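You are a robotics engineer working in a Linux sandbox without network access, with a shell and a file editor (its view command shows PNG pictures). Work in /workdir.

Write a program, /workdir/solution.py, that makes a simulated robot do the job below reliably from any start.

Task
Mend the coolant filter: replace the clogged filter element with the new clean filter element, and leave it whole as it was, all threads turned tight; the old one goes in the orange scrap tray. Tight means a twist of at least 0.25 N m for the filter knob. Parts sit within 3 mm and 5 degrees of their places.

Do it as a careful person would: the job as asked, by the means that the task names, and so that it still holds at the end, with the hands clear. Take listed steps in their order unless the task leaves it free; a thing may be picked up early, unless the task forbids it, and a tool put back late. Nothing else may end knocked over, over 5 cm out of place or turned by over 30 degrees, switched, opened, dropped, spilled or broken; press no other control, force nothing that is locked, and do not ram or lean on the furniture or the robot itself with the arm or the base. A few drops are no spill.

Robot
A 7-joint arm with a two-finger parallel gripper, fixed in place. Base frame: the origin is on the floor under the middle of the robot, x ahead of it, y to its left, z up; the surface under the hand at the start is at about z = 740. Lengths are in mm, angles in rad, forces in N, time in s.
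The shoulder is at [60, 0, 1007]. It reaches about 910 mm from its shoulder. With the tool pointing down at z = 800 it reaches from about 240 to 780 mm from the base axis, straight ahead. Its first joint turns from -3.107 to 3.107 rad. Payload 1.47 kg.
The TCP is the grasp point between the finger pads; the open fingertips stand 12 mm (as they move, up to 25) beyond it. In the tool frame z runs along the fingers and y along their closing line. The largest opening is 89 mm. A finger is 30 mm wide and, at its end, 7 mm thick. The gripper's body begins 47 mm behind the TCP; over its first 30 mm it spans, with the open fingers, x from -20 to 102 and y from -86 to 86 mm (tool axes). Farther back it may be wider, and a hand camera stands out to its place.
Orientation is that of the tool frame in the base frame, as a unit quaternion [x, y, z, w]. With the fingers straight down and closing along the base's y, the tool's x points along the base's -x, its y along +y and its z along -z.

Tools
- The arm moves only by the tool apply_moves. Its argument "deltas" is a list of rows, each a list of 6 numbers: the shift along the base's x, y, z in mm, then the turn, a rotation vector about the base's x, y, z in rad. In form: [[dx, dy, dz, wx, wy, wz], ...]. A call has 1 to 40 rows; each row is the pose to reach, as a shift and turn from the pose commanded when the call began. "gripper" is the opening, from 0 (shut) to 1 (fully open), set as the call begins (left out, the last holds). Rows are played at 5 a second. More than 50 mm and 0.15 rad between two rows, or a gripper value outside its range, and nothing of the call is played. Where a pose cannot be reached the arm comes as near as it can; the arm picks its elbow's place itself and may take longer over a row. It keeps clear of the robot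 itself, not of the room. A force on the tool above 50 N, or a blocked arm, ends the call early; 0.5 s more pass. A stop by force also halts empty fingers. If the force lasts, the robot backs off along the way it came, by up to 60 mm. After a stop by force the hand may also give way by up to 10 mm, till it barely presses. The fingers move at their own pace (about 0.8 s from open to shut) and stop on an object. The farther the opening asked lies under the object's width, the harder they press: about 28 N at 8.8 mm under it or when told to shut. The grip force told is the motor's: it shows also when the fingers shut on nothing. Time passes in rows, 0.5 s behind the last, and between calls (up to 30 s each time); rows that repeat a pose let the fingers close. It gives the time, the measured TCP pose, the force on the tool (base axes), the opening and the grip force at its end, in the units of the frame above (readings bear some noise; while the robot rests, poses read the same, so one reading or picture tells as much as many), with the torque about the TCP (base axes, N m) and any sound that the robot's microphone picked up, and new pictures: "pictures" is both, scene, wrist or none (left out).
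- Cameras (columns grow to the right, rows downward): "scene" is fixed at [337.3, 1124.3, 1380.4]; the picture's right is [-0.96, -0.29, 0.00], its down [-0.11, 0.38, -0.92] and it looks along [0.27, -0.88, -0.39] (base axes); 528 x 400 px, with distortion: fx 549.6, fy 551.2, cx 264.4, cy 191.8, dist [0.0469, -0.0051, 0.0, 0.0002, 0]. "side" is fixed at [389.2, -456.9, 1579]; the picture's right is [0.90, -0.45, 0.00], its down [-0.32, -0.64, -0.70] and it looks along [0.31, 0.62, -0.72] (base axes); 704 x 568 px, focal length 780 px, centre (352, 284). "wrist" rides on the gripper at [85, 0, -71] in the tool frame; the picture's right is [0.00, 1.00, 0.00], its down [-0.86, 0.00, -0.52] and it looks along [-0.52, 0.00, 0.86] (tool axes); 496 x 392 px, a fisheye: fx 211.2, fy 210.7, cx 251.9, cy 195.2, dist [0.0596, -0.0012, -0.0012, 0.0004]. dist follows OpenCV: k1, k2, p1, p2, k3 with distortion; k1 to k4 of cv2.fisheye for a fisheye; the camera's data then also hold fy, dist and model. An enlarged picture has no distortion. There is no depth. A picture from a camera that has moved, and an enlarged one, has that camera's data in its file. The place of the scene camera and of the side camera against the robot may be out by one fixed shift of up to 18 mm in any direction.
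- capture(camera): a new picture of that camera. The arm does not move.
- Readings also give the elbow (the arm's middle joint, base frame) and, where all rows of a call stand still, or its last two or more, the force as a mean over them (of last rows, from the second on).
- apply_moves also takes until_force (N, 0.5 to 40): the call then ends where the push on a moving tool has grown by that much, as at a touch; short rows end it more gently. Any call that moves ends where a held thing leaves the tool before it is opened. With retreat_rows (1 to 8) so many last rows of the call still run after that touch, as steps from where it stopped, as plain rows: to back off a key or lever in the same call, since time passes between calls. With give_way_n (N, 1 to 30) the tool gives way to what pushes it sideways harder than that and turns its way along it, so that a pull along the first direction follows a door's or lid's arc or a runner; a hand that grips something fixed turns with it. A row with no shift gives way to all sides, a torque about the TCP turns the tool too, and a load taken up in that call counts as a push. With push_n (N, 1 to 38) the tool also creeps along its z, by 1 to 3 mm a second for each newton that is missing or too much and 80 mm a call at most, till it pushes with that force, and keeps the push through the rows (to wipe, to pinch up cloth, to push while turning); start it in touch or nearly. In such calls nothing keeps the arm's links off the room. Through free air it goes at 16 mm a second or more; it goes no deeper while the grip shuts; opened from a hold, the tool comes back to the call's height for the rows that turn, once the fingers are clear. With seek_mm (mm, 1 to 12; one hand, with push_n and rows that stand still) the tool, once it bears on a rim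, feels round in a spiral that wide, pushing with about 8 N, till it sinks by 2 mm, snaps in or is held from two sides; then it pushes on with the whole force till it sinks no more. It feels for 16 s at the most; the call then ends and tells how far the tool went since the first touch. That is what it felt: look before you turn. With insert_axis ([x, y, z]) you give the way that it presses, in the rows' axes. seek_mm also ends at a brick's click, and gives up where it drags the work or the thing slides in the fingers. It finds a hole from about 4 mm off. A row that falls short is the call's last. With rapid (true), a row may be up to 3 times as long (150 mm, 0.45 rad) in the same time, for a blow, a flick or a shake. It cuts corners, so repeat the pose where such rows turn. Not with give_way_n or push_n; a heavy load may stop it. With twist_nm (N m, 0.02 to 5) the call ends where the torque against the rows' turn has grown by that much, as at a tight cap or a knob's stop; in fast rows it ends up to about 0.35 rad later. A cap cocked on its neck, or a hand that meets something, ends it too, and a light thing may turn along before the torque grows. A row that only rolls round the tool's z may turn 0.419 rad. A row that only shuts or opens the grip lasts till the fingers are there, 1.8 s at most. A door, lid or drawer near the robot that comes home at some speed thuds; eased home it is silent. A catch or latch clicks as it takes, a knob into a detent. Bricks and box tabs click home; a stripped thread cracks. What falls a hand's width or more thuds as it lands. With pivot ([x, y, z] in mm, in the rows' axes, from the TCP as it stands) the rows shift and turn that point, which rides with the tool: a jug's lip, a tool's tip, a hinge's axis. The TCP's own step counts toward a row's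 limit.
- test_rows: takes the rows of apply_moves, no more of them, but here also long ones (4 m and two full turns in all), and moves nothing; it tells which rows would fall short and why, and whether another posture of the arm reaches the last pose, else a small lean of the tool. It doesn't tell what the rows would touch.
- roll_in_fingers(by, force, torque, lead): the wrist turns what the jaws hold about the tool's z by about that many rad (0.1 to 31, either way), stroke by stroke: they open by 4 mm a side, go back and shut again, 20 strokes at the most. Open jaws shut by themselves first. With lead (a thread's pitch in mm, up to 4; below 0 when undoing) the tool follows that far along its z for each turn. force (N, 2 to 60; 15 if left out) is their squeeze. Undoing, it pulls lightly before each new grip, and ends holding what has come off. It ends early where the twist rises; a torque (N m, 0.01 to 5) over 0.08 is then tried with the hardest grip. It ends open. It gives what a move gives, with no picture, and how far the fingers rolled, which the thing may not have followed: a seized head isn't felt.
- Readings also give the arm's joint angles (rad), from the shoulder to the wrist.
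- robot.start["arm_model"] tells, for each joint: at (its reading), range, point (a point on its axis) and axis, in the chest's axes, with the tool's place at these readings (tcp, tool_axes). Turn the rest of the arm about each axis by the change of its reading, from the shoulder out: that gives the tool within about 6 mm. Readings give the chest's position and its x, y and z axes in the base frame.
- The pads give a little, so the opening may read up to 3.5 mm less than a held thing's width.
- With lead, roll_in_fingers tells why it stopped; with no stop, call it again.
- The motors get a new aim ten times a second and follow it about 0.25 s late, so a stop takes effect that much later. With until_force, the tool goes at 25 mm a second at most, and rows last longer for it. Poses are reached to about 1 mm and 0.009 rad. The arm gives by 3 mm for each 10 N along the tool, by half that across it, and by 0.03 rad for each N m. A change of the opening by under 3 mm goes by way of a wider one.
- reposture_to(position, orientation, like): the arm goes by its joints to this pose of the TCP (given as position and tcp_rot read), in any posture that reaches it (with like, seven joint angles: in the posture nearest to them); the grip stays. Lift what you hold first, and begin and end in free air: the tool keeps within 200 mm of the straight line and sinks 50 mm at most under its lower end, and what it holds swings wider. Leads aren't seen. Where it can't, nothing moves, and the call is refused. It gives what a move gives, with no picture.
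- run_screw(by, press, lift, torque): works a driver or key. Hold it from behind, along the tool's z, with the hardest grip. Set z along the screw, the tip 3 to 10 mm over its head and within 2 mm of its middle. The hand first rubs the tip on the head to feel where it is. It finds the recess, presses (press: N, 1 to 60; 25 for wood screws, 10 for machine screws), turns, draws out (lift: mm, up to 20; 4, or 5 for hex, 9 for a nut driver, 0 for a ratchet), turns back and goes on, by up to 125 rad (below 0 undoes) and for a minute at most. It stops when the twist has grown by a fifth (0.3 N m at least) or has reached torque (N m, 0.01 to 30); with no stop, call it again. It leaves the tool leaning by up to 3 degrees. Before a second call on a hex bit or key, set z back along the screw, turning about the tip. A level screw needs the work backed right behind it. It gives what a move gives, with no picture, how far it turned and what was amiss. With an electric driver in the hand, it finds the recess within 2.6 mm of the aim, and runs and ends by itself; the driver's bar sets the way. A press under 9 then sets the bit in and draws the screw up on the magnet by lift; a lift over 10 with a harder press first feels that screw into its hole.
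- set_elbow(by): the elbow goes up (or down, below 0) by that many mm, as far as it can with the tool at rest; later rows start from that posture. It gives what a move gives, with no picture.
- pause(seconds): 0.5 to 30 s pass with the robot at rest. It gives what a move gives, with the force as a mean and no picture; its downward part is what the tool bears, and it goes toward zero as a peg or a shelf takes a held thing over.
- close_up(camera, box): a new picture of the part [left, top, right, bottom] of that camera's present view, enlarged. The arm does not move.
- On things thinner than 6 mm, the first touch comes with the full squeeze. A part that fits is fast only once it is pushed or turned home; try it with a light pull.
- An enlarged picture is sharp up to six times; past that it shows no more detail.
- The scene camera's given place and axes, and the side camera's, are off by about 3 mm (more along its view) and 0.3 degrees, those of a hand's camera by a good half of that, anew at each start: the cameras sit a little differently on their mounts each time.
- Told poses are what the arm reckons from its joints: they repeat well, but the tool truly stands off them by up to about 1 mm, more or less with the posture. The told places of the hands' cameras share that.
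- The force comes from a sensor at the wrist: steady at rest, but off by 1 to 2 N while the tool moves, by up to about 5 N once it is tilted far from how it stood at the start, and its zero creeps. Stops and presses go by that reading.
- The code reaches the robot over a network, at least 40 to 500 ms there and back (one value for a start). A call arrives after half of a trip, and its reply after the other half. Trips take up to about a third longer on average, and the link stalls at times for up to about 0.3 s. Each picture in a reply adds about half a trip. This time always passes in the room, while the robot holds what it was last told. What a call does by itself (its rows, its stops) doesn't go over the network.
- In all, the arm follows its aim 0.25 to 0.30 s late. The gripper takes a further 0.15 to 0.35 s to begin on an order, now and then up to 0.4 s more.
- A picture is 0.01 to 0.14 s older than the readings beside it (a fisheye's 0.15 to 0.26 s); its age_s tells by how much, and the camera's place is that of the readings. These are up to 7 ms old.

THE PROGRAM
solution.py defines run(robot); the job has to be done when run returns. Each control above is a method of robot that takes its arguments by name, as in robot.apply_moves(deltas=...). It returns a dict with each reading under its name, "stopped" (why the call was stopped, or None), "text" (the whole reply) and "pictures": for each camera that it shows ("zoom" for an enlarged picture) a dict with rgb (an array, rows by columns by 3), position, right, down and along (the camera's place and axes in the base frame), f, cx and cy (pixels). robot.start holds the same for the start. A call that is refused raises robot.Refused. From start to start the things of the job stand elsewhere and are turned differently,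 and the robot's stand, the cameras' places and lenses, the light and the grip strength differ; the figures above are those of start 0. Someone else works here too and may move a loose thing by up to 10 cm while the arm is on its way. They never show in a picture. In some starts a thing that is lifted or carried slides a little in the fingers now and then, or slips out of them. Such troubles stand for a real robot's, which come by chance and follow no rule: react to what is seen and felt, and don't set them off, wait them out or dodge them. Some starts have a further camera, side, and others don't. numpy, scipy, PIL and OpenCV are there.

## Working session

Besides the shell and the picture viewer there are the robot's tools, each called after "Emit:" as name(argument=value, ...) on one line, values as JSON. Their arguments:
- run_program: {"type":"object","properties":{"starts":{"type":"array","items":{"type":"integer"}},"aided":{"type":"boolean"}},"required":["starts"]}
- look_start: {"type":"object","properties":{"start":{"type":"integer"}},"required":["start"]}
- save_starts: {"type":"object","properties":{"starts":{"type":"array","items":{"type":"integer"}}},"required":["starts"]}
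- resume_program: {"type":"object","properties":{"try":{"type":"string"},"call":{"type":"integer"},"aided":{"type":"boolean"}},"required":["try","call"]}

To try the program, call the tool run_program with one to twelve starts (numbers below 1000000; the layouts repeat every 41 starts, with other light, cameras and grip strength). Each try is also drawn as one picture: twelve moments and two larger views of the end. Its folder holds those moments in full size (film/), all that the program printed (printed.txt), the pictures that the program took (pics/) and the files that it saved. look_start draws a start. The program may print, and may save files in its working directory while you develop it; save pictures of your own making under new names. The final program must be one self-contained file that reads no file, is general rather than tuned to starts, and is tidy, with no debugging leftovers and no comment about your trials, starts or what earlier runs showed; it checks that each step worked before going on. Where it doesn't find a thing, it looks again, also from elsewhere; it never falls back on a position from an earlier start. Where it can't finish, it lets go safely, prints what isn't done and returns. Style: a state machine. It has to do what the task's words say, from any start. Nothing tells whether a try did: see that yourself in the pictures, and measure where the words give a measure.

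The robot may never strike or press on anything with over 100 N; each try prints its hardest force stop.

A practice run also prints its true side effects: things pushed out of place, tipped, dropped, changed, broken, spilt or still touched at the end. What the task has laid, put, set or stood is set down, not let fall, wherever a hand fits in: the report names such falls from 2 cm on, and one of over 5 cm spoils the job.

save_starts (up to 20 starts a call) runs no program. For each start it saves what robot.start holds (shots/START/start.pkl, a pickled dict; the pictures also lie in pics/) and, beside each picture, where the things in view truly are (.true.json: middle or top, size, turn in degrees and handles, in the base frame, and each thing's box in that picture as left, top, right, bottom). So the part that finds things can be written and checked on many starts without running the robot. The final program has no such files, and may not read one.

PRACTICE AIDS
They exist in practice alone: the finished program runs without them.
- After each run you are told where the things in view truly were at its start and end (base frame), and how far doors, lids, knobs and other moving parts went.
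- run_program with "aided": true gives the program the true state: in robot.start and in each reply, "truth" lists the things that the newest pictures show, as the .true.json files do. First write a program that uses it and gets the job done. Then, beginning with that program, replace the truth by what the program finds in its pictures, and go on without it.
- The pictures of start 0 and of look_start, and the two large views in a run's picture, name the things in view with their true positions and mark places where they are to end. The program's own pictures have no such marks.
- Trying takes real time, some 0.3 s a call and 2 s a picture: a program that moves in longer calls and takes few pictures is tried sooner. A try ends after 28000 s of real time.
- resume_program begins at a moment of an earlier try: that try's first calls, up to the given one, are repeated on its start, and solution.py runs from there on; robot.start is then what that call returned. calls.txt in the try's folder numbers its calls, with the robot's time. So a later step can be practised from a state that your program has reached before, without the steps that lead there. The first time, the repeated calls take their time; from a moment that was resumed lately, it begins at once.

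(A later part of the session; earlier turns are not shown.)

```bash
cd /workdir && cat src/a_head.py src/b_shape.py
```

```text
"""Replace the clogged element of the coolant filter.

A state machine (class Job) unscrews the knob, lifts off the bowl, sets the old
element down in the scrap tray, and puts the clean element, the bowl and the
knob back on the stud.  Every part is found in the hand camera's pictures by
fitting its outline, on the bench as well as in the fingers.
Lengths are in mm, angles in rad, forces in N, torques in N m.
"""
from collections import Counter, namedtuple
from contextlib import suppress
from enum import Enum
from functools import cached_property
from itertools import product

import cv2
import numpy as np
from scipy import ndimage
from scipy.spatial.distance import cdist
from scipy.spatial.transform import Rotation

X, Y, Z = np.eye(3)

BENCH_Z = 740.0
SEAT_Z = BENCH_Z + 36.0         # where the element and the bowl stand on the filter's head
STUD_TIP_Z = SEAT_Z + 91.0
TRAY_FLOOR_Z = BENCH_Z + 4.0
TRAY_RIM_Z = BENCH_Z + 35.0
TRAY_SIZE = np.array([150.0, 130.0])
THREAD_PITCH = 1.25
LOOSENING_TORQUE = 1.0
TIGHTENING_TORQUE = 0.42
TIGHT_TORQUE = 0.25 + 0.05      # what the task asks for, and a margin for the sensor's noise


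class Setback(Exception):
    """A step did not work; the job has to take stock before it goes on."""


class Lost(Setback):
    """A search of the whole bench has found nothing."""


# ------------------------------------------------------------------ geometry

def unit(v):
    return v / np.maximum(np.linalg.norm(v, axis=-1, keepdims=True), 1e-9)


def turn(vector):
    """The rotation matrix of a rotation vector."""
    return Rotation.from_rotvec(vector).as_matrix()


def turn_vector(matrix):
    return Rotation.from_matrix(matrix).as_rotvec()


def angle_between(a, b):
    return np.arctan2(np.linalg.norm(np.cross(a, b)), a @ b)


def swing(a, b):
    """The shortest rotation vector that takes direction a to direction b."""
    return unit(np.cross(a, b)) * angle_between(a, b)


def wrap(angle, period=2 * np.pi):
    return (angle + period / 2) % period - period / 2


def heading_of(v):
    return np.arctan2(v[1], v[0])


def at_height(point, z):
    return np.array([point[0], point[1], z], float)


def level_distance(a, b):
    return np.hypot(a[..., 0] - b[..., 0], a[..., 1] - b[..., 1])


def box_distance(points, half_sizes):
    outside = np.abs(points) - half_sizes
    return np.linalg.norm(np.maximum(outside, 0), axis=-1) + np.minimum(outside.max(-1), 0)


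def cylinder_distance(points, radius, half_height):
    return box_distance(np.stack([level_distance(points, 0 * Z), points[..., 2]], -1), [radius, half_height])


def pointing_down(yaw):
    """Tool axes with the fingers straight down and the camera toward yaw."""
    return turn(yaw * Z) @ np.diag([1.0, -1.0, -1.0])


def grid(half_sizes, step):
    """Offsets that fill a box."""
    ticks = [step * np.arange(-int(h / step), int(h / step) + 1) for h in half_sizes]
    return np.stack(np.meshgrid(*ticks, indexing="ij"), -1).reshape(-1, len(ticks))


def circle(count, axes):
    """Directions all round in the plane of the first two axes."""
    angles = np.arange(count)[:, None] * 2 * np.pi / count
    return np.cos(angles) * axes[:, 0] + np.sin(angles) * axes[:, 1]


def ramp(value, zero, one):
    return np.clip((value - zero) / (one - zero), 0.0, 1.0)


class Pose:
    """A place p and axes R (as columns)."""

    def __init__(self, p, R=np.eye(3)):
        self.p = np.array(p, float)
        self.R = 1.5 * R - 0.5 * R @ R.T @ R    # keeps rounding errors from building up

    def __matmul__(self, other):
        return Pose(self.apply(other.p), self.R @ other.R)

    @property
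    def axis(self):
        return self.R[:, 2]

    def apply(self, points):
        return points @ self.R.T + self.p

    def local(self, points):
        return (points - self.p) @ self.R

    def inverse(self):
        return Pose(-self.p @ self.R, self.R.T)

    def shifted(self, shift):
        return Pose(self.p + shift, self.R)

    def at_height(self, z):
        return Pose(at_height(self.p, z), self.R)

    def upended(self):
        return Pose(self.p, self.R * [1, -1, -1])


# -------------------------------------------------------------------- shapes

class Shape:
    """A round or five-lobed solid about its z axis, with the origin at half height.

    Each row of the profile, from the foot up, gives: height, radius, depth of
    the lobes, and whether a line shows there.  A cover is a second shape that
    stands on its top and hides some of it.
    """
    SIDES = 60
    LOBES = 5

    def __init__(self, profile, cover=None):
        self.profile, self.cover = np.array(profile, float), cover
        self.height = self.profile[-1, 0]
        self.profile[:, 0] -= self.height / 2
        self.radius = (self.profile[:, 1] + self.profile[:, 2]).max()
        self.lobed = bool(self.profile[:, 2].any())
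        rings = [self.profile[0]]
        for low, high in zip(self.profile, self.profile[1:]):
            pieces = int((high[0] - low[0]) / 2.5) + 1
            rings += [(low + (high - low) * k / pieces) * [1, 1, 1, 0] for k in range(1, pieces)]
            rings.append(high)
        self._build_mesh(np.array(rings))
        self.girth = np.ptp(self.vertices[:, 1])

    def _build_mesh(self, rings):
        angles = np.arange(self.SIDES) * 2 * np.pi / self.SIDES
        r = rings[:, 1:2] + rings[:, 2:3] * np.cos(self.LOBES * angles)
        here = np.stack([r * np.cos(angles), r * np.sin(angles), rings[:, :1] + 0 * r], -1)
        beside = np.roll(here, -1, 1)
        normals = unit(np.cross(beside[1:] - here[:-1], here[1:] - beside[:-1]))

        def joined(around, upward):
            return np.concatenate([around.reshape(-1, 3), upward.reshape(-1, 3)])

        self.vertices = here.reshape(-1, 3)
        self.faces = ((here[:-1] + beside[1:]) / 2).reshape(-1, 3)
        self.normals = normals.reshape(-1, 3)
        self.edge_points = joined((here + beside)[1:-1] / 2, (here[1:] + here[:-1]) / 2)
        self.edge_tangents = unit(joined((beside - here)[1:-1], here[1:] - here[:-1]))
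        self.edge_sides = joined(normals[:-1], normals), joined(normals[1:], np.roll(normals, 1, 1))
        self.edge_drawn = np.zeros(len(self.edge_points), bool)
        drawn = np.repeat(rings[1:-1, 3] > 0, self.SIDES)
        self.edge_drawn[:len(drawn)] = drawn

    def contains(self, points, skin=0.15):
        z = points[..., 2]
        radius, lobe = (np.interp(z, self.profile[:, 0], self.profile[:, k]) for k in (1, 2))
        radius = radius + lobe * np.cos(self.LOBES * np.arctan2(points[..., 1], points[..., 0]))
        return (np.abs(z) < self.height / 2 - skin) & (level_distance(points, 0 * Z) < radius - skin)

    def hides(self, points, eye):
        rays = points + np.arange(1.0, 36.0, 1.5)[:, None, None] * unit(eye - points)
        hidden = self.contains(rays)
        if self.cover is not None:
            hidden |= self.cover.contains(rays - Z * (self.height + self.cover.height) / 2, skin=-2.0)
        return hidden.any(0)

    def lines(self, eye):
        """Points and tangents of the outline and of the creases that show from eye."""
        to_eye = eye - self.edge_points
        left, right = (np.einsum("ij,ij->i", side, to_eye) > 0 for side in self.edge_sides)
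        shown = np.flatnonzero((left != right) | (left & self.edge_drawn))
        shown = shown[~self.hides(self.edge_points[shown], eye)]
        return self.edge_points[shown], self.edge_tangents[shown]

    def surface(self, eye, count=60):
        """Some points of the side that faces eye."""
        facing = np.maximum(np.einsum("ij,ij->i", self.normals, unit(eye - self.faces)) - 0.25, 0)
        share = np.cumsum(facing)
        points = self.faces[np.searchsorted(share, (np.arange(count) + 0.5) / count * share[-1])]
        return points if self.cover is None else points[~self.hides(points, eye)]

    def depth(self, R):
        """How far the solid reaches below its middle when it is turned by R."""
        return -(self.vertices @ R[2]).min()

    def spins(self, count=8):
        """The turns about its own axis that look different."""
        count = count if self.lobed else 1
        return [turn(Z * 2 * np.pi / self.LOBES * k / count) for k in range(count)]

    def resting_attitudes(self):
        """The ways to stand or lie on a level floor whose outlines differ."""
        standing = [turn(tilt * Y) @ spin for tilt in (0, np.pi)[:1 + self.lobed] for spin in self.spins(6)]
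        lying = [min((turn(tilt * Y) @ spin for tilt in np.radians(range(55, 95))), key=self.depth)
                 for spin in self.spins(2)]
        lying += [turn(np.pi / 2 * Y) @ self.spins(2)[-1]] * self.lobed
        headings = np.radians(range(0, 360, 15) if self.lobed else range(0, 180, 8))
        return standing + [turn(heading * Z) @ R for heading in headings for R in lying]

    def leaning_attitudes(self):
        tilts = np.radians(range(20, 180, 20) if self.lobed else range(10, 90, 14))
        return [turn(heading * Z) @ turn(tilt * Y) @ spin for tilt in tilts for spin in self.spins(2)
                for heading in np.arange(0, 2 * np.pi, (tilts[1] - tilts[0]) / np.sin(tilt))]


BOWL_PROFILE = [(0, 25.6, 0, 0), (0, 25.7, 0, 1), (0, 28, 0, 1), (76, 28, 0, 1), (82, 28, 0, 1),
                (82, 4.7, 0, 1), (82, 4.6, 0, 0)]
BOWL = Shape(BOWL_PROFILE)
ELEMENT = Shape([(0, 9.3, 0, 0), (0, 9.4, 0, 1), (0, 21.8, 0, 1), (6, 22, 0, 1), (6.1, 21.3, 0, 0),
                 (63.9, 21.3, 0, 0), (64, 22, 0, 1), (70, 21.8, 0, 1), (70, 7.8, 0, 1), (70, 7.7, 0, 0)])
KNOB = Shape([(0, 4, 0, 0), (0, 10.1, 0, 1), (2.6, 10, 0, 1), (15.3, 10, 0, 0), (15.3, 15, 1.65, 0),
              (19, 17.45, 1.9, 0), (27, 17.45, 1.9, 0), (30, 15.2, 1.65, 1), (30, 1, 0, 0)])
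BOWL_UNDER_KNOB = Shape(BOWL_PROFILE, cover=KNOB)


def looks_blue(warmth, lightness):
    return ramp(warmth, -0.7, -1.0)


def looks_black(warmth, lightness):
    glaring = ramp(warmth, -0.25, -0.4) * ramp(lightness, 0.0, -0.3)
    return np.maximum(ramp(lightness, -0.7, -1.1), glaring) * ramp(warmth, -0.85, -0.65)


def looks_white(warmth, lightness):
    return ramp(warmth, -0.08, -0.22) * ramp(warmth, -0.75, -0.6) * ramp(lightness, -1.3, -0.9)


def looks_brown(warmth, lightness):
    return ramp(lightness, -0.1, -1.0) * ramp(warmth, -0.45, -0.3) * ramp(warmth, 0.9, 0.6)


def looks_orange(warmth, lightness):
    return ramp(warmth + 0.25 * lightness, 0.13, 0.28) * ramp(lightness, -1.9, -1.6)


def looks_odd(warmth, lightness):
    return ramp(np.abs(warmth) + 0.4 * np.abs(lightness), 0.2, 0.35)


def looks_like_bench(warmth, lightness):
    return (np.abs(warmth) < 0.25) & (lightness > -0.8)


class Part:
    """A loose part, and where it was last seen (None while that isn't known)."""

    def __init__(self, name, shape, looks, seat=SEAT_Z, grip_depth=10.0, mouth=None):
        self.name, self.shape, self.looks = name, shape, looks
        self.seat = seat                # height of its foot in the whole filter
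        self.grip_depth = grip_depth    # how far under its top the TCP goes
        self.mouth = mouth              # radii inside and outside the rim of the hole that marks its foot
        self.pose = None
        self.foot_belief = 0.0          # evidence that pose has the ends the right way round
        self.failed_grasps = []         # tool poses that came to nothing since it was last held
        self.false_leads = []           # places where it seemed to be since then, and was not

    def give_up_on(self, grasp):
        """Forget where the part is, and remember that this grasp came to nothing."""
        self.failed_grasps.append(grasp)
        self.pose = None

    def not_there(self):
        self.false_leads.append(self.pose.p)
        self.pose = None

    def fallen(self):
        return self.pose is not None and abs(self.pose.axis[2]) < np.cos(0.2)

    def opening(self):
        """How wide the fingers open for it: less where it may have rolled up against something."""
        return 2 * self.shape.radius + (10 if self.fallen() or self.failed_grasps else 22)

    def distance(self, points):
        return cylinder_distance(self.pose.local(points), self.shape.radius, self.shape.height / 2)

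    def foot(self, pose):
        return pose.p - pose.axis * self.shape.height / 2

    def lowest(self, pose):
        return pose.p[2] - self.shape.depth(pose.R)

    def resting(self, place, floor, R=np.eye(3)):
        return Pose(at_height(place, floor + self.shape.depth(R)), R)
```

```bash
cd /workdir && cat src/c_vision.py
```

```text
# -------------------------------------------------------------------- vision

Fit = namedtuple("Fit", "pose support colour")


def finger_reach(width):
    """How far the fingertips stand beyond the TCP at this opening."""
    return np.interp(width, [0, 20, 37, 56, 70, 89], [25, 25, 24, 21.5, 18.5, 12])


class View:
    """A picture with its camera (axes: right, down, along) and the hand that shows in it."""

    def __init__(self, picture, camera, tool, width, bench_colour=None):
        self.rgb = np.asarray(picture["rgb"], np.float32)
        self.size = np.array(self.rgb.shape[1::-1])
        self.focal = np.array([picture["f"], picture.get("fy", picture["f"])])
        self.centre = np.array([picture["cx"], picture["cy"]]) - 0.5
        self.fisheye = picture["dist"] if picture.get("model") == "fisheye" else None
        self.camera, self.tool, self.width = camera, tool, width
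        self.bench_colour = bench_colour

    def project(self, points):
        local = self.camera.local(points)
        if self.fisheye is None:
            return local[..., :2] / np.maximum(local[..., 2:], 1.0) * self.focal + self.centre
        off_axis = np.arctan2(np.hypot(local[..., :1], local[..., 1:2]), local[..., 2:])
        bent = off_axis * np.polyval([*self.fisheye[::-1], 1.0], off_axis ** 2)
        return unit(local[..., :2]) * bent * self.focal + self.centre

    def scale_at(self, point):
        """Pixels to a millimetre."""
        return self.focal[0] / np.linalg.norm(point - self.camera.p)

    def shows(self, points):
        """Which points are in the picture and not behind the hand."""
        pixels = self.project(points)
        shown = ((pixels > 3) & (pixels < self.size - 4)).all(-1)
        shown &= unit(self.camera.local(points))[..., 2] > 0.45
        eye = self.tool.local(self.camera.p)
        ray = self.tool.local(points) - eye + 1e-9
        gap, tip = self.width / 2, finger_reach(self.width)
        boxes = [((-16, gap + 0.3, tip - 46), (16, gap + 9, tip + 1)),
                 ((-13, gap + 2, -60), (13, gap + 15, tip - 6)),
                 ((-18, gap + 1, -90), (18, 95, tip - 36)),
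                 ((-30, 0, -150), (27, 60, -45))]
        for (low, high), side in product(boxes, ([1, 1, 1], [1, -1, 1])):
            a, b = (np.multiply(low, side) - eye) / ray, (np.multiply(high, side) - eye) / ray
            enter, leave = np.minimum(a, b).max(-1), np.maximum(a, b).min(-1)
            shown &= ~((enter < leave) & (enter < 1) & (leave > 0))
        return shown

    def sample(self, image, pixels):
        index = np.clip(np.rint(pixels).astype(int), 0, self.size - 1)
        return image[index[..., 1], index[..., 0]]

    @cached_property
    def tones(self):
        """The picture, smoothed and with its dark parts spread out."""
        return np.log(cv2.GaussianBlur(self.rgb, (0, 0), 0.8) + 40.0)

    @cached_property
    def colours(self):
        """Warmth (red over blue) and lightness as logarithms; both are zero on the bench."""
        ratio = np.log((cv2.GaussianBlur(self.rgb, (0, 0), 1.0) + 4.0) / (self.bench_colour + 4.0))
        return ratio[..., 0] - ratio[..., 2], ratio.mean(-1)

    def edge_maps(self, slack):
        """For eight directions: how clearly an edge runs across it within slack pixels."""
        tones = cv2.GaussianBlur(self.tones, (0, 0), 0.8)
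        dx, dy = (cv2.Sobel(tones, cv2.CV_32F, *order, scale=1 / 8) for order in ((1, 0), (0, 1)))
        xx, yy, xy = (dx * dx).sum(-1), (dy * dy).sum(-1), (dx * dy).sum(-1)
        direction = 0.5 * np.arctan2(2 * xy, xx - yy)
        strength = np.sqrt(xx + yy)
        strength /= 0.012 + cv2.dilate(strength, np.ones((5, 5), np.uint8))
        window = cv2.getStructuringElement(cv2.MORPH_ELLIPSE, (2 * int(slack) + 1,) * 2)
        maps = [strength * np.cos(direction - k * np.pi / 8) ** 16 for k in range(8)]
        return np.array([cv2.GaussianBlur(cv2.dilate(m, window), (0, 0), 0.3 + slack / 2) for m in maps])

    def lines(self, shape, pose):
        """The shape's visible lines: own points, their pixels, and normals in the picture."""
        points, tangents = shape.lines(pose.local(self.camera.p))
        shown = self.shows(pose.apply(points))
        points, tangents = points[shown], tangents[shown]
        pixels = self.project(pose.apply(points))
        along = unit(self.project(pose.apply(points + 0.1 * tangents)) - pixels)
        return points, pixels, along[:, ::-1] * [1, -1]

    def match(self, shape, pose, reach):
        """Pair the shape's lines with edges up to reach pixels away.

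        Gives own points, the edges' pixels, the normals, and how clear each edge is (0 to 1).
        """
        points, pixels, normals = self.lines(shape, pose)
        if not len(points):
            return points, pixels, normals, np.zeros(0)
        across = np.arange(-int(2 * reach) - 3, int(2 * reach) + 4) / 2
        spots = (pixels[:, None, None] + across[:, None, None] * normals[:, None, None]
                 + np.arange(-2, 3)[:, None] * (normals[:, ::-1] * [1, -1])[:, None, None])
        strips = cv2.remap(self.tones, spots.reshape(len(points), -1, 2).astype(np.float32), None,
                           cv2.INTER_LINEAR, borderMode=cv2.BORDER_REPLICATE)
        strips = strips.reshape(*spots.shape[:3], 3).mean(2)
        slope = np.linalg.norm(strips[:, 2:] - strips[:, :-2], axis=-1)
        before, middle, after = slope[:, :-2], slope[:, 1:-1], slope[:, 2:]
        peak = np.where((middle >= before) & (middle > after), middle, 0.0)
        best = np.argmax(np.sqrt(peak) * np.exp(-0.5 * (across[2:-2] / reach) ** 2), 1)
        before, middle, after, peak = (a[np.arange(len(best)), best] for a in (before, middle, after, peak))
        fraction = np.clip((after - before) / (2 * (2 * middle - before - after) + 1e-9), -1, 1)
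        offset = across[2:-2][best] + fraction / 2
        return points, pixels + offset[:, None] * normals, normals, ramp(peak, 0.008, 0.035)


def refine(views, shape, guess, slack, axes=np.eye(3)):
    """Draw a pose onto the edges; slack is its freedom in shift and turn along the given axes."""
    change = np.zeros(6)
    pose = guess
    for reach in (6, 4, 3, 2, 2, 1.5):
        matrix = np.diag(1 / np.square(slack))
        pull = -matrix @ change
        for view in views:
            points, found, normals, clarity = view.match(shape, pose, reach)
            placed = pose.apply(points)
            pixels = view.project(placed)
            miss = ((found - pixels) * normals).sum(1)
            motions = [*axes.T, *(np.cross(axis, placed - pose.p) for axis in axes.T)]
            slopes = np.array([((view.project(placed + 1e-3 * m) - pixels) * normals).sum(1) / 1e-3
                               for m in motions])
            weight = 0.3 * clarity / (1 + (miss / (0.4 * reach)) ** 2)
            matrix = matrix + (slopes * weight) @ slopes.T
            pull = pull + slopes @ (weight * miss)
        change += np.linalg.solve(matrix, pull)
        pose = Pose(guess.p + axes @ change[:3], turn(axes @ change[3:]) @ guess.R)
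    return pose


def colour_probes(view, shape, pose):
    """Visible points on the shape and just beside its outline, with weights that compare them."""
    inside = pose.apply(shape.surface(pose.local(view.camera.p)))
    outward = circle(24, turn(swing(Z, unit(view.camera.p - pose.p))))
    vertices = pose.apply(shape.vertices[::2])
    outside = vertices[np.argmax(unit(vertices - view.camera.p) @ outward.T, 0)] + 3.5 * outward
    inside, outside = inside[view.shows(inside)], outside[view.shows(outside)]
    weights = [np.full(len(points), sign / max(len(points), 8)) for points, sign in ((inside, 1), (outside, -0.6))]
    return np.concatenate([inside, outside]), np.concatenate(weights)


def colour_score(view, shape, looks, pose):
    probes, weights = colour_probes(view, shape, pose)
    return looks(*(view.sample(channel, view.project(probes)) for channel in view.colours)) @ weights


def other_element(view, part, pose, margin=0.0):
    """Whether the part is one of the two elements, and it is the other one that shows at pose."""
    white, brown = (colour_score(view, part.shape, looks, pose) for looks in (looks_white, looks_brown))
    cleanness = white - brown - 0.27
    return part.shape is ELEMENT and (-cleanness if part.looks is looks_white else cleanness) > margin


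def assess(view, part, pose):
    """How well the edges and the colours of a picture bear out a pose."""
    every = view.project(pose.apply(part.shape.lines(pose.local(view.camera.p))[0]))

    def lengths(pixels):
        return 1 / np.exp(-np.square(cdist(pixels, every) / (1.3 * view.scale_at(pose.p)))).sum(1)

    _, pixels, _ = view.lines(part.shape, pose)
    _, found, _, clarity = view.match(part.shape, pose, 3)
    support = (clarity * ramp(np.linalg.norm(found - pixels, axis=1), 1.8, 0.8)) @ lengths(pixels)
    support /= max(lengths(pixels).sum(), 0.7 * lengths(every).sum())
    return Fit(pose, support, colour_score(view, part.shape, part.looks, pose))


def search(view, part, guesses, offsets, step, slack, axes=np.eye(3), keep=5):
    """Try each guess at each offset (step mm apart), refine the best few, and give the best fit."""
    edges = view.edge_maps(max(1.5, 0.55 * step * view.scale_at(guesses[0].p)))
    likeness = part.looks(*view.colours)
    ranked = []
    for guess in guesses:
        points, _, normals = view.lines(part.shape, guess)
        if len(points) < 25:
            continue
        chosen = np.linspace(0, len(points) - 1, 70).astype(int)
        direction = np.rint(heading_of(normals[chosen].T) * 8 / np.pi).astype(int) % 8
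        pixels = view.project(guess.apply(points[chosen]) + offsets[:, None])
        index = np.clip(np.rint(pixels).astype(int), 0, view.size - 1)
        probes, weights = colour_probes(view, part.shape, guess)
        score = edges[direction, index[..., 1], index[..., 0]].mean(1)
        score += 0.4 * view.sample(likeness, view.project(probes + offsets[:, None])) @ weights
        for _ in range(keep if len(guesses) < keep else 2):
            best = np.argmax(score)
            ranked.append((score[best], guess.shifted(offsets[best])))
            score[np.linalg.norm(offsets - offsets[best], axis=1) < 1.8 * step] = -1.0
    ranked.sort(key=lambda entry: -entry[0])
    fits = [assess(view, part, refine([view], part.shape, pose, slack, axes)) for _, pose in ranked[:keep]]
    return max(fits, key=merit, default=Fit(guesses[0], 0.0, 0.0))


def merit(fit):
    return fit.support + 0.4 * fit.colour


def convincing(fit):
    return fit.support > 0.55 and merit(fit) > 0.75


def certain(fit):
    return fit.support > 0.68 and convincing(fit)


def foot_evidence(view, part, pose):
    """Above 0 where a picture bears out which end of a round part is its foot, by the wide dark mouth there."""
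    if pose.local(view.camera.p)[2] > 0:
        return -foot_evidence(view, part, pose.upended())
    facing = unit(part.foot(pose) - view.camera.p) @ pose.axis
    refitted = search(view, part, [pose], grid([2, 2, 4], 2) @ pose.R.T, 2, [3, 3, 3, 0.03, 0.03, 0.1], keep=2).pose
    contrasts = []
    for guess in (pose, refitted):
        inner, outer = (view.sample(view.tones, view.project(part.foot(guess) + radius * circle(48, guess.R)))
                        for radius in part.mouth)
        contrasts.append(np.median((outer - inner).mean(1)))
    return ramp(facing * np.ptp(part.mouth), 0.7, 1.4) * np.clip(10 * (np.mean(contrasts) - 0.05), -0.5, 0.5)


def recognise(view, part, spot):
    """Fit a part that shows near spot, whichever way it stands, lies or leans."""
    eye, shape = view.camera.p, part.shape

    def in_sight(floor, R):
        return Pose(eye + (spot - eye) * (floor + shape.depth(R) - eye[2]) / (spot[2] - eye[2]), R)

    guesses = [in_sight(part.seat, R) for R in shape.spins(6)]
    guesses += [in_sight(BENCH_Z, R) for R in shape.resting_attitudes()]
    fit = search(view, part, guesses, grid([30, 30, 0], 2.5), 2.5, [6, 6, 6, 0.1, 0.1, 0.3], keep=8)
    if not certain(fit):
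        guesses = [in_sight(floor, R) for floor in (BENCH_Z + 5, SEAT_Z + 50) for R in shape.leaning_attitudes()]
        offsets = grid([21, 21, 0], 3.5) @ turn(swing(Z, eye - spot)).T
        fit = max(fit, search(view, part, guesses, offsets, 3.5, [30, 30, 30, 0.3, 0.3, 0.3], keep=10), key=merit)
    return fit


# ------------------------------------------------------------ the bench's map

CELL = 4.0
MAP_X, MAP_Y = np.meshgrid(np.arange(160.0, 1100.0, CELL), np.arange(-640.0, 760.0, CELL), indexing="ij")


def map_points(z):
    return np.stack([MAP_X, MAP_Y, np.full_like(MAP_X, z)], -1)


def map_value(layer, points):
    row = np.clip(np.rint((points[..., 0] - MAP_X[0, 0]) / CELL).astype(int), 0, layer.shape[0] - 1)
    column = np.clip(np.rint((points[..., 1] - MAP_Y[0, 0]) / CELL).astype(int), 0, layer.shape[1] - 1)
    return layer[row, column]


def from_above(view, z, load=None):
    """A picture laid on the level z: its colours, and which cells show past the hand and its load."""
    points = map_points(z)
    pixels = view.project(points)
    shown = view.shows(points)
    if load is not None:
        cover = np.zeros(view.rgb.shape[:2], np.uint8)
        cv2.fillConvexPoly(cover, cv2.convexHull(np.rint(view.project(load)).astype(np.int32)), 1)
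        shown &= view.sample(cv2.dilate(cover, np.ones((9, 9), np.uint8)), pixels) == 0
    return [view.sample(channel, pixels) for channel in view.colours], shown


def beyond_bench(view):
    """Cells that belong to something large which is not the bench: the leaflet, walls, the floor."""
    colours, shown = from_above(view, BENCH_Z)
    bench = ndimage.binary_opening(looks_like_bench(*colours) & shown, iterations=3)
    side = int(180 / CELL)
    other = np.pad(~bench, side, constant_values=True)
    return ndimage.maximum_filter(ndimage.minimum_filter(other, side), side)[side:-side, side:-side]


def likely_spots(view, part, bench, count=6):
    """Where to look closely, the likeliest first: at blobs of the part's colour and size, the stud and the tray."""
    z = BENCH_Z + part.shape.height / 2
    points, eye = map_points(z), view.camera.p
    colours, shown = from_above(view, z)
    likeness, oddness = part.looks(*colours), ndimage.grey_closing(looks_odd(*colours), 5)
    unlikely = map_value(beyond_bench(view), eye + (points - eye) * (BENCH_Z - eye[2]) / (z - eye[2]))
    weight = shown * np.where(unlikely | (level_distance(points, 0 * Z) > 930), 0.3, 1.0)
    if bench.head is not None:
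        cells = (weight == 1) & (likeness + oddness > 0.2)
        sight_lines = points[cells] + np.arange(-40, 150, 6)[:, None, None] * unit(eye - points[cells])
        weight[cells] = np.where(bench.clearance(sight_lines).min(0) < 3, 0.35, 1.0)
    size = part.shape.radius / CELL

    def standing_out(layer, surround):
        inner, outer = (ndimage.gaussian_filter(layer * weight, spread * size) for spread in (0.6, 2))
        return np.maximum(inner - surround * outer, 0)

    blobs = standing_out(likeness, 0.7) + standing_out(oddness, 1.8)
    peaks = (blobs == ndimage.maximum_filter(blobs, int(3 * size))) & (blobs > 0.06)
    spots = list(points[peaks][np.argsort(-blobs[peaks])[:count]])
    haunts = [part.resting(thing.p, floor).p
              for thing, floor in ((bench.head, part.seat), (bench.tray, TRAY_FLOOR_Z)) if thing is not None]
    return spots[:1] + haunts + spots[1:]


def fit_tray(view, load, least=0.4):
    """The pose of the tray's floor, or None if less than the least share of the tray shows."""
    layers = [from_above(view, z, load) for z in (TRAY_FLOOR_Z, TRAY_RIM_Z)]
    floor, rim = (np.where(ndimage.binary_fill_holes(looks_orange(*colours) > 0.5), 1, -1) * shown
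                  for colours, shown in layers)
    evidence = np.where(floor * rim == 0, floor + rim, np.minimum(floor, rim))
    stencil = grid([100, 100, 0], CELL)
    side = round(np.sqrt(len(stencil)))
    best, tray = 0.0, None
    for yaw in np.radians(range(0, 180, 5)):
        inside = (np.abs((stencil @ turn(yaw * Z))[:, :2]) < TRAY_SIZE / 2).all(1).reshape(side, side)
        score, seen = (cv2.filter2D(np.float32(layer), -1, np.float32(inside / inside.sum()))
                       for layer in (evidence, evidence != 0))
        score[score < np.maximum(least, 0.4 * seen)] = 0.0
        if score.max() > best:
            cell = np.unravel_index(score.argmax(), score.shape)
            best, tray = score.max(), Pose([MAP_X[cell], MAP_Y[cell], TRAY_FLOOR_Z], turn(yaw * Z))
    return tray


def port_heading(view, stud):
    """The heading of the line through the two red port caps of the filter's head."""
    points = map_points(BENCH_Z + 20)
    points = points[level_distance(points, stud) < 80]
    red, green, _ = view.sample(view.rgb, view.project(points)).T
    return np.angle(np.exp(2j * heading_of((points - stud).T))[red > 1.9 * green + 10].sum()) / 2


class Bench:
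    """What stands where."""

    def __init__(self, parts):
        self.parts = parts
        self.head = None        # on the bench under the stud, with x along the ports
        self.tray = None
        self.margin = None      # map of the distance to the leaflet and to the bench's edges
        self.wall_y = None      # of the wall along the bench's right edge
        self.taken = []         # places where setting a part down has not worked

    def outline(self, view):
        beyond = beyond_bench(view)
        self.margin = CELL * (ndimage.distance_transform_edt(~beyond) - ndimage.distance_transform_edt(beyond))
        self.wall_y = MAP_Y[~beyond].min()

    def clearance(self, points, part=None):
        """The distance from points to the nearest thing but the part.

        For a part on the floor of the tray or of the bench, the other side of the tray's wall counts as solid.
        """
        local = self.head.local(points)
        leaflet = map_value(self.margin, points) + 0.45 * local[..., 2]
        distances = [box_distance(local, [76, 50, 9]), box_distance(local, [46, 41, 42]),
                     box_distance(local, [70, 11, 32]), cylinder_distance(local, 7, STUD_TIP_Z - BENCH_Z),
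                     np.where(points[..., 0] > self.head.p[0] + 60, leaflet, np.inf), points[..., 1] - self.wall_y]
        if self.tray is not None:
            wall = self.outside_tray(points)
            if part is not None and part.pose is not None and part.lowest(part.pose) < TRAY_FLOOR_Z + 8:
                wall = np.maximum(wall * np.sign(self.outside_tray(part.pose.p)), 0)
            distances.append(box_distance(np.stack([wall, local[..., 2]], -1), [3, TRAY_RIM_Z - BENCH_Z]))
        distances += [other.distance(points) for other in self.parts if other is not part and other.pose is not None]
        return np.min(distances, 0)

    def outside_tray(self, points):
        return box_distance(self.tray.local(points)[..., :2], TRAY_SIZE / 2 - 2)

    def free_places(self, part, near, count=12):
        """Roomy places on the bare bench, those close to near first."""
        points = map_points(BENCH_Z + 20)[::5, ::5].reshape(-1, 3)
        radius = level_distance(points, 0 * Z)
        points = points[(radius > 440) & (radius < 710) & (map_value(self.margin, points) > 90)]
        room = self.clearance(points, part)
        if self.tray is not None:
            room = np.minimum(room, self.outside_tray(points))
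        for place in self.taken:
            room = np.minimum(room, level_distance(points, place) - 20)
        cost = level_distance(points, near) + 8 * np.maximum(85 - room, 0)
        return points[np.argsort(cost)[:count]]

    def on_stud(self, part, within=8.0, lean=0.25):
        return (part.pose is not None and level_distance(part.pose.p, self.head.p) < within
                and angle_between(part.pose.axis, Z) < lean)

    def seated(self, part):
        return self.on_stud(part, 2.8, np.radians(4)) and -4 < part.foot(part.pose)[2] - part.seat < 2.5

    def in_tray(self, part):
        return (part.pose is not None and part.lowest(part.pose) < TRAY_FLOOR_Z + 5
                and self.outside_tray(part.pose.p) < -13)
```

```bash
cd /workdir && cat src/d_arm.py; cat dev.py; cat h_any.py; cat build.sh; ls runs | tail -30
```

```text
# ------------------------------------------------------------ arm and camera

FULL_OPENING = 89.0


def tool_axes(yaw, tilt=0.0):
    """Tool axes with a level closing line; tilt swings the fingers toward yaw, and the camera up."""
    return pointing_down(yaw) @ turn(tilt * Y)


def hand_balls(width):
    """Balls (x, y, z, radius in the tool frame) that cover the hand and its camera."""
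    gap, tip = width / 2, finger_reach(width)
    half = [(x, gap + 4, tip - 4, 4.5) for x in (-11, 0, 11)]
    half += [(x, gap + 7, tip - back, 7.5) for x in (-8, 8) for back in (14, 28, 42)]
    half += [(0, gap + 16, tip - 58, 16), (0, gap + 28, -72, 16), (0, 25, -72, 27), (0, 15, -110, 36)]
    middle = [(0, 0, -72, 27), (0, 0, -160, 52), (0, 0, -225, 55), (-47, 0, -100, 26),
              (60, 0, -100, 14), (91, 0, -80, 21)]
    return np.concatenate([half, np.multiply(half, [1, -1, 1, 1]), middle])


class Arm:
    """Moves the tool to poses in the base frame, and keeps track of the commanded one."""

    def __init__(self, robot):
        self.robot = robot
        model = robot.start["arm_model"]
        shoulder, elbow, wrist = np.array(model["point"])[[0, 3, 4]]
        self.shoulder = shoulder + robot.start["chest position"]
        self.stretch = np.linalg.norm(elbow - shoulder) + np.linalg.norm(wrist - elbow)
        self.wrist_in_tool = np.array(model["tool_axes"]) @ (wrist - model["tcp"])
        self.joint_limits = np.transpose(model["range"])
        self.take_over(robot.start)

    @property
    def width(self):
        return self.reading["width"]

    @property
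    def measured(self):
        return Pose(self.reading["position"], Rotation.from_quat(self.reading["tcp_rot"]).as_matrix())

    def take_over(self, reading):
        """Go on from a reading after the robot has moved by itself."""
        self.reading = reading
        self.pose = self.measured
        self.rests = 1

    def azimuth(self, point):
        return heading_of(point - self.shoulder)

    def wrist(self, pose):
        inward = turn(swing(-Z, pose.axis)) @ unit(at_height(self.shoulder - pose.p, 0))
        return pose.p + self.wrist_in_tool[2] * pose.axis + np.hypot(*self.wrist_in_tool[:2]) * inward

    def extension(self, pose):
        """How far the arm has to stretch for a pose, from 0 (folded) to 1 (straight)."""
        return np.linalg.norm(self.wrist(pose) - self.shoulder) / self.stretch

    def lean_and_roll(self, pose, near=0.0):
        """A pose's lean from straight down, and about where it puts the last joint."""
        lean = swing(-Z, pose.axis)
        roll = self.azimuth(pose.p) - heading_of(turn(-lean) @ pose.R[:, 0])
        return lean, near + wrap(roll - near)

    def path(self, target, speed):
        """Rows along a straight line, eased at both ends, that keep the last joint within its range."""
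        lean0, roll0 = self.lean_and_roll(self.pose, self.reading["joint angles"][6])
        lean1, roll1 = self.lean_and_roll(target)
        yaw0, yaw1 = self.azimuth(self.pose.p) - roll0, self.azimuth(target.p) - roll1
        shift = target.p - self.pose.p
        rows = max(np.linalg.norm(shift) / (speed / 5), np.hypot(yaw1 - yaw0, np.linalg.norm(lean1 - lean0)) / 0.125)
        steps = [0.35, 0.65, *[1.0] * int(rows - 1), 0.65, 0.35] if rows > 1 else [1.0]
        return [Pose(self.pose.p + s * shift,
                     turn(lean0 + s * (lean1 - lean0)) @ pointing_down(yaw0 + s * (yaw1 - yaw0)))
                for s in np.cumsum(steps) / np.sum(steps)]

    def play(self, poses, **options):
        """Play poses as rows, in as many calls as they need; False if they were cut short."""
        while poses:
            turns = [turn_vector(pose.R @ self.pose.R.T) for pose in poses[:40]]
            count = next((k for k, w in enumerate(turns) if np.linalg.norm(w) > 2.9), len(turns))
            played, poses = poses[:count], poses[count:]
            rows = [np.r_[pose.p - self.pose.p, w].tolist() for pose, w in zip(played, turns)]
            self.reading = self.robot.apply_moves(deltas=rows, **options)
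            if self.reading["stopped"] and "until_force" in options:
                way = unit(played[-1].p - self.pose.p)
                nearest = min(played, key=lambda pose: np.linalg.norm(pose.p - self.measured.p))
                self.pose = nearest.shifted(way * (way @ (self.measured.p - nearest.p)))
            elif self.reading["stopped"] or "push_n" in options:
                self.take_over(self.reading)
            else:
                self.pose = played[-1]
            if self.reading["stopped"]:
                return False
        return True

    def move(self, target, speed=200.0, width=None):
        """Move through free air."""
        options = {} if width is None else {"gripper": min(width / FULL_OPENING, 1.0)}
        if not self.play(self.path(target, speed) + [target], **options):
            raise Setback(f"a move was stopped: {self.reading['stopped']}")
        shift, twist = self.measured.p - target.p, turn_vector(self.measured.R @ target.R.T)
        if np.linalg.norm(shift) > 5 or np.linalg.norm(twist) > 0.06:
            self.take_over(self.reading)
            raise Setback("the arm fell short of a pose")
        self.rests += 1
        trust = max(1 / self.rests, 0.15)
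        self.pose = Pose(target.p + trust * shift, turn(trust * twist) @ target.R)

    def feel(self, target, speed, force):
        """Move until the tool meets something; True if it did."""
        return not self.play(self.path(target, speed) + [target], until_force=force)

    def at_joint_limit(self):
        return np.abs(self.joint_limits - self.reading["joint angles"]).min() < 0.1

    def wound_up(self):
        """Whether the shoulder or the forearm has turned out of the arm's plane, which costs reach and accuracy."""
        joints = self.reading["joint angles"]
        return abs(joints[0] - self.azimuth(self.wrist(self.pose))) > 0.7 or abs(joints[4]) > 1.4

    def unwind(self, pose):
        """Go to a pose that points down in free air, and there turn the arm into its plane if there is a way."""
        self.play(self.path(pose, 130.0))
        self.take_over(self.reading)
        like = [float(self.azimuth(pose.p)), 0.2, 0.0, 1.7, 0.0, 1.3, float(self.lean_and_roll(pose)[1])]
        with suppress(self.robot.Refused):
            self.take_over(self.robot.reposture_to(position=pose.p.tolist(), like=like,
                                                   orientation=Rotation.from_matrix(pose.R).as_quat().tolist()))

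    def grip(self, width):
        self.play([self.pose] * 2, gripper=float(np.clip(width / FULL_OPENING, 0, 1)))

    def roll(self, by, torque):
        """Turn a threaded part stroke by stroke; gives the reason why it stopped."""
        self.take_over(self.robot.roll_in_fingers(by=by, force=20, torque=torque,
                                                  lead=float(np.sign(by)) * THREAD_PITCH))
        return self.reading["stopped"] or ""


class HandCamera:
    """Takes pictures, and places them with the camera's true seat on the hand."""

    def __init__(self, robot, arm):
        self.robot, self.arm = robot, arm
        self.lens = robot.start["pictures"]["wrist"]
        tool = Pose(robot.start["position"], np.transpose(robot.start["arm_model"]["tool_axes"]))
        self.mount = tool.inverse() @ self.told_pose(self.lens)
        self.mount_error = np.zeros(3)
        self.bench_colour = None

    @staticmethod
    def told_pose(picture):
        return Pose(picture["position"], np.transpose([picture["right"], picture["down"], picture["along"]]))

    def view(self, picture, tool=None):
        if tool is None:
            told = self.told_pose(picture) @ self.mount.inverse()
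            aim = self.arm.pose
            tool = Pose((told.p + aim.p) / 2, turn(turn_vector(told.R @ aim.R.T) / 2) @ aim.R)
        return View(picture, tool @ self.mount.shifted(self.mount_error), tool, self.arm.width, self.bench_colour)

    def wide(self):
        view = self.view(self.robot.capture(camera="wrist")["pictures"]["wrist"])
        if self.bench_colour is None:
            below = at_height(view.camera.p, BENCH_Z) + grid([120, 350, 0], 10)
            self.bench_colour = np.median(view.sample(view.rgb, view.project(below[view.shows(below)])), 0)
            view.bench_colour = self.bench_colour
        return view

    def close_up(self, point, radius):
        """An enlarged picture of a ball round point."""
        whole = self.view(self.lens, self.arm.pose)
        half = np.clip(radius * whole.scale_at(point), 36, 110)
        middle = np.clip(whole.project(point), half, whole.size - half)
        box = np.rint(np.r_[middle - half, middle + half]).astype(int).tolist()
        return self.view(self.robot.close_up(camera="wrist", box=box)["pictures"]["zoom"])

    def looking_down_from(self, eye):
        """The tool pose that puts the camera at eye, looking straight down."""
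        R = tool_axes(self.arm.azimuth(eye), angle_between(self.mount.axis, Z))
        return Pose(eye - R @ self.mount.p, R)




# ===== development log (not part of the final program)
import pickle as _pk, time as _tm, traceback as _tb
np.set_printoptions(precision=2, suppress=True, linewidth=220)
_NAMES={'filter':'filter bowl','knob':'filter knob','bowl':'filter bowl','clogged element':'clogged filter element','clean element':'clean filter element'}
import builtins as _bi
def print(*a):
    t=' '.join(map(str,a))
    with open('log.txt','a') as f: f.write(t+'\n')
    if t.startswith(('Could','Done','Not','Trace','END','HOOK')): _bi.print(t[:600])
class _Spy:
    def __init__(s,r): s.r=r; s.start=r.start; s.Refused=r.Refused; s.n=0; s.truth={}; s.t=0
    def __getattr__(s,name):
        def f(**k):
            r=getattr(s.r,name)(**k); s.n+=1
            for t in r.get('truth',[]): s.truth[t['name']]=t
            if 'position' in r:
                s.t=r['time']
                o={a:(round(b,2) if isinstance(b,float) else b) for a,b in k.items() if a!='deltas'}
                known=('time','position','tcp_rot','force','mean force','moment','width','grasp_force','joint angles','elbow','joints allow','chest')
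                extra=[l for l in r['text'].split('\n') if not l.startswith(known)]
                extra=[e.replace("the force on the tool changed by as much as was asked; the commanded pose now lies on the row's line, as far along as the tool got",'TOUCH') for e in extra]
                print(f"   [{s.n}] t={r['time']} {name if name!='apply_moves' else len(k['deltas'])} {o or ''} p={r['position']} F={r['force']} M={r['moment']} w={r['width']} g={r['grasp_force']} q={np.round(r['joint angles'],1).tolist()} el={np.round(r['elbow']).tolist()} q7={r['joint angles'][6]}",*extra)
            return r
        return f
_LOG=[]
def _install(spy):
    g=globals(); s0=search; t0=fit_tray
    def s1(view,part,guesses,offsets,*a,**k):
        c=_tm.process_time(); fit=s0(view,part,guesses,offsets,*a,**k); t=spy.truth.get(_NAMES[part.name])
        gp=view.tool.inverse()@fit.pose
        print(f"  FIT [{spy.n}] {part.name} n={len(guesses)} p={fit.pose.p} ax={fit.pose.axis} tilt={np.degrees(angle_between(fit.pose.axis,Z)):.1f} sup={fit.support:.2f} col={fit.colour:.2f} intool={gp.p} lean={np.degrees(lean_of(gp)):.1f}",
              f"err={fit.pose.p-t['centre']} ttilt={t['tilt']}" if t else '', f"{_tm.process_time()-c:.1f}s")
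        _LOG.append(dict(call=spy.n,part=part.name,p=fit.pose.p,R=fit.pose.R,sup=fit.support,col=fit.colour,truth=t,view=view._id,guess=(guesses[0].p,guesses[0].R)))
        return fit
    def t1(view,load=None,**k):
        p=t0(view,load,**k); t=spy.truth.get('orange scrap tray')
        print('  TRAY',p and (p.p,round(np.degrees(heading_of(p.R[:,0])))),t and (t['top'],t['yaw'])); return p
    g['search']=s1; g['fit_tray']=t1
    v0=HandCamera.view
    def v1(self,picture,tool=None):
        v=v0(self,picture,tool)
        if tool is None:
            v._id=len(_VIEWS); P=lambda x:(x.p,x.R)
            _VIEWS.append(dict(call=spy.n,pic={k:b for k,b in picture.items() if k!='rgb'},camera=P(v.camera),tool=P(v.tool),aim=P(self.arm.pose),measured=P(self.arm.measured),mount=P(self.mount),merr=self.mount_error.copy(),width=v.width,bench=self.bench_colour,truth=dict(spy.truth),sum=int(np.asarray(picture['rgb']).sum())))
        return v
    HandCamera.view=v1
    for st in State:
        if st is State.DONE: continue
        def mk(f,st):
            def w(self):
                print(f'== {st.name} t={spy.t} call={spy.n}')
                try: r=f(self)
                except Setback: raise
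                except Exception: print(_tb.format_exc()); raise
                if st is State.MEASURE: print('  HEAD',self.bench.head.p,np.degrees(heading_of(self.bench.head.R[:,0])),'mount',self.camera.mount_error)
                return r
            return w
        setattr(Job,st.name.lower(),mk(getattr(Job,st.name.lower()),st))
_VIEWS=[]
def _hook(job,spy): pass
def run(robot):
    spy=_Spy(robot); _install(spy)
    try:
        job=Job(spy); _hook(job,spy); job.run()
    except Exception: print(_tb.format_exc())
    finally: _pk.dump((_VIEWS,_LOG),open('log.pkl','wb'))
    print('END',job.step.name,{k.name:v for k,v in job.setbacks.items()})

def _hook(job,spy):
    rng=np.random.default_rng()
    hand,arm=job.hand,job.arm; p0=arm.play
    steps=[State.REMOVE_KNOB,State.START_KNOB,State.REMOVE_BOWL,State.FIT_BOWL,State.SCRAP_ELEMENT,State.FIT_ELEMENT]
    todo={steps[i]:(rng.uniform(-25,14),rng.choice([0,0,8,20,35])) for i in rng.choice(6,3,replace=False)}
    def play(poses,**o):
        if hand.held is not None and job.step in todo and 'gripper' not in o and 'push_n' not in o:
            h,r=todo[job.step]; going_on=job.step in (State.START_KNOB,State.FIT_BOWL,State.FIT_ELEMENT)
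            if hand.held is job.knob: h=abs(h)/2
            for k,P in enumerate(poses):
                f=hand.held.foot(P@hand.grip); d=level_distance(f,job.bench.head.p)
                if r: hit=d<r if going_on else d>r
                else: hit=d<4 and (f[2]<STUD_TIP_Z+h if going_on else f[2]>STUD_TIP_Z+min(h,12))
                if hit:
                    del todo[job.step]; w=arm.width
                    p0(poses[:k+1],**o); p0([arm.pose]*2,gripper=(w+6)/89); spy.pause(seconds=1)
                    print('HOOK dropped',hand.held.name,'foot',f-at_height(job.bench.head.p,STUD_TIP_Z))
                    p0([arm.pose]*2,gripper=(2*hand.held.shape.radius-14)/89)
                    return False
        return p0(poses,**o)
    arm.play=play
#!/bin/bash
# build.sh [extra files...]: no args = final program
cd /workdir; cat src/*.py "$@" > solution.py; python3 -c "import solution" && wc -l solution.py
024_start132
024_start134
024_start136
024_start138
024_start141
024_start142
025_start164
025_start166
025_start167
025_start169
025_start171
025_start173
025_start175
025_start177
025_start179
025_start181
025_start182
025_start183
026_start165
026_start167
026_start168
026_start170
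026_start172
026_start174
026_start176
026_start178
026_start180
026_start205
026_start207
026_start216
```

```bash
cd /workdir && cat runs/026_start180/printed.txt | head -40; grep -n "==\|HOOK\|Could" runs/026_start180/log.txt | head -50
```

```text
HOOK dropped knob foot [ 0.87 -1.18 11.66]
HOOK dropped bowl foot [ 0.13 -0.23 -6.62]
Could not lift off the bowl: the bowl slipped out of the fingers
Could not put the clogged element in the scrap tray: the clogged element is nowhere to be seen
Could not put the clogged element in the scrap tray: the clogged element is nowhere to be seen
Could not put the clogged element in the scrap tray: the clogged element is nowhere to be seen
Not done: put the clogged element in the scrap tray; fit the clean element; put the bowl back; start the knob on its thread; screw the knob down; make sure that the knob is tight; look the work over
END SCRAP_ELEMENT {'REMOVE_BOWL': 1, 'SCRAP_ELEMENT': 3}
1:== SURVEY t=0 call=0
12:== MEASURE t=12.6 call=10
32:== REMOVE_KNOB t=47.9 call=28
56:HOOK dropped knob foot [ 0.87 -1.18 11.66]
72:== REMOVE_BOWL t=265.0 call=66
86:HOOK dropped bowl foot [ 0.13 -0.23 -6.62]
88:Could not lift off the bowl: the bowl slipped out of the fingers
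89:== RECOVER t=286.4 call=78
93:== REMOVE_BOWL t=290.1 call=81
113:== SCRAP_ELEMENT t=295.0 call=92
210:Could not put the clogged element in the scrap tray: the clogged element is nowhere to be seen
211:== RECOVER t=401.8 call=151
214:== SCRAP_ELEMENT t=421.8 call=153
307:Could not put the clogged element in the scrap tray: the clogged element is nowhere to be seen
308:== RECOVER t=500.6 call=208
311:== SCRAP_ELEMENT t=519.3 call=210
404:Could not put the clogged element in the scrap tray: the clogged element is nowhere to be seen
405:== GIVE_UP t=604.1 call=265
407:== LET_GO t=604.1 call=265
```

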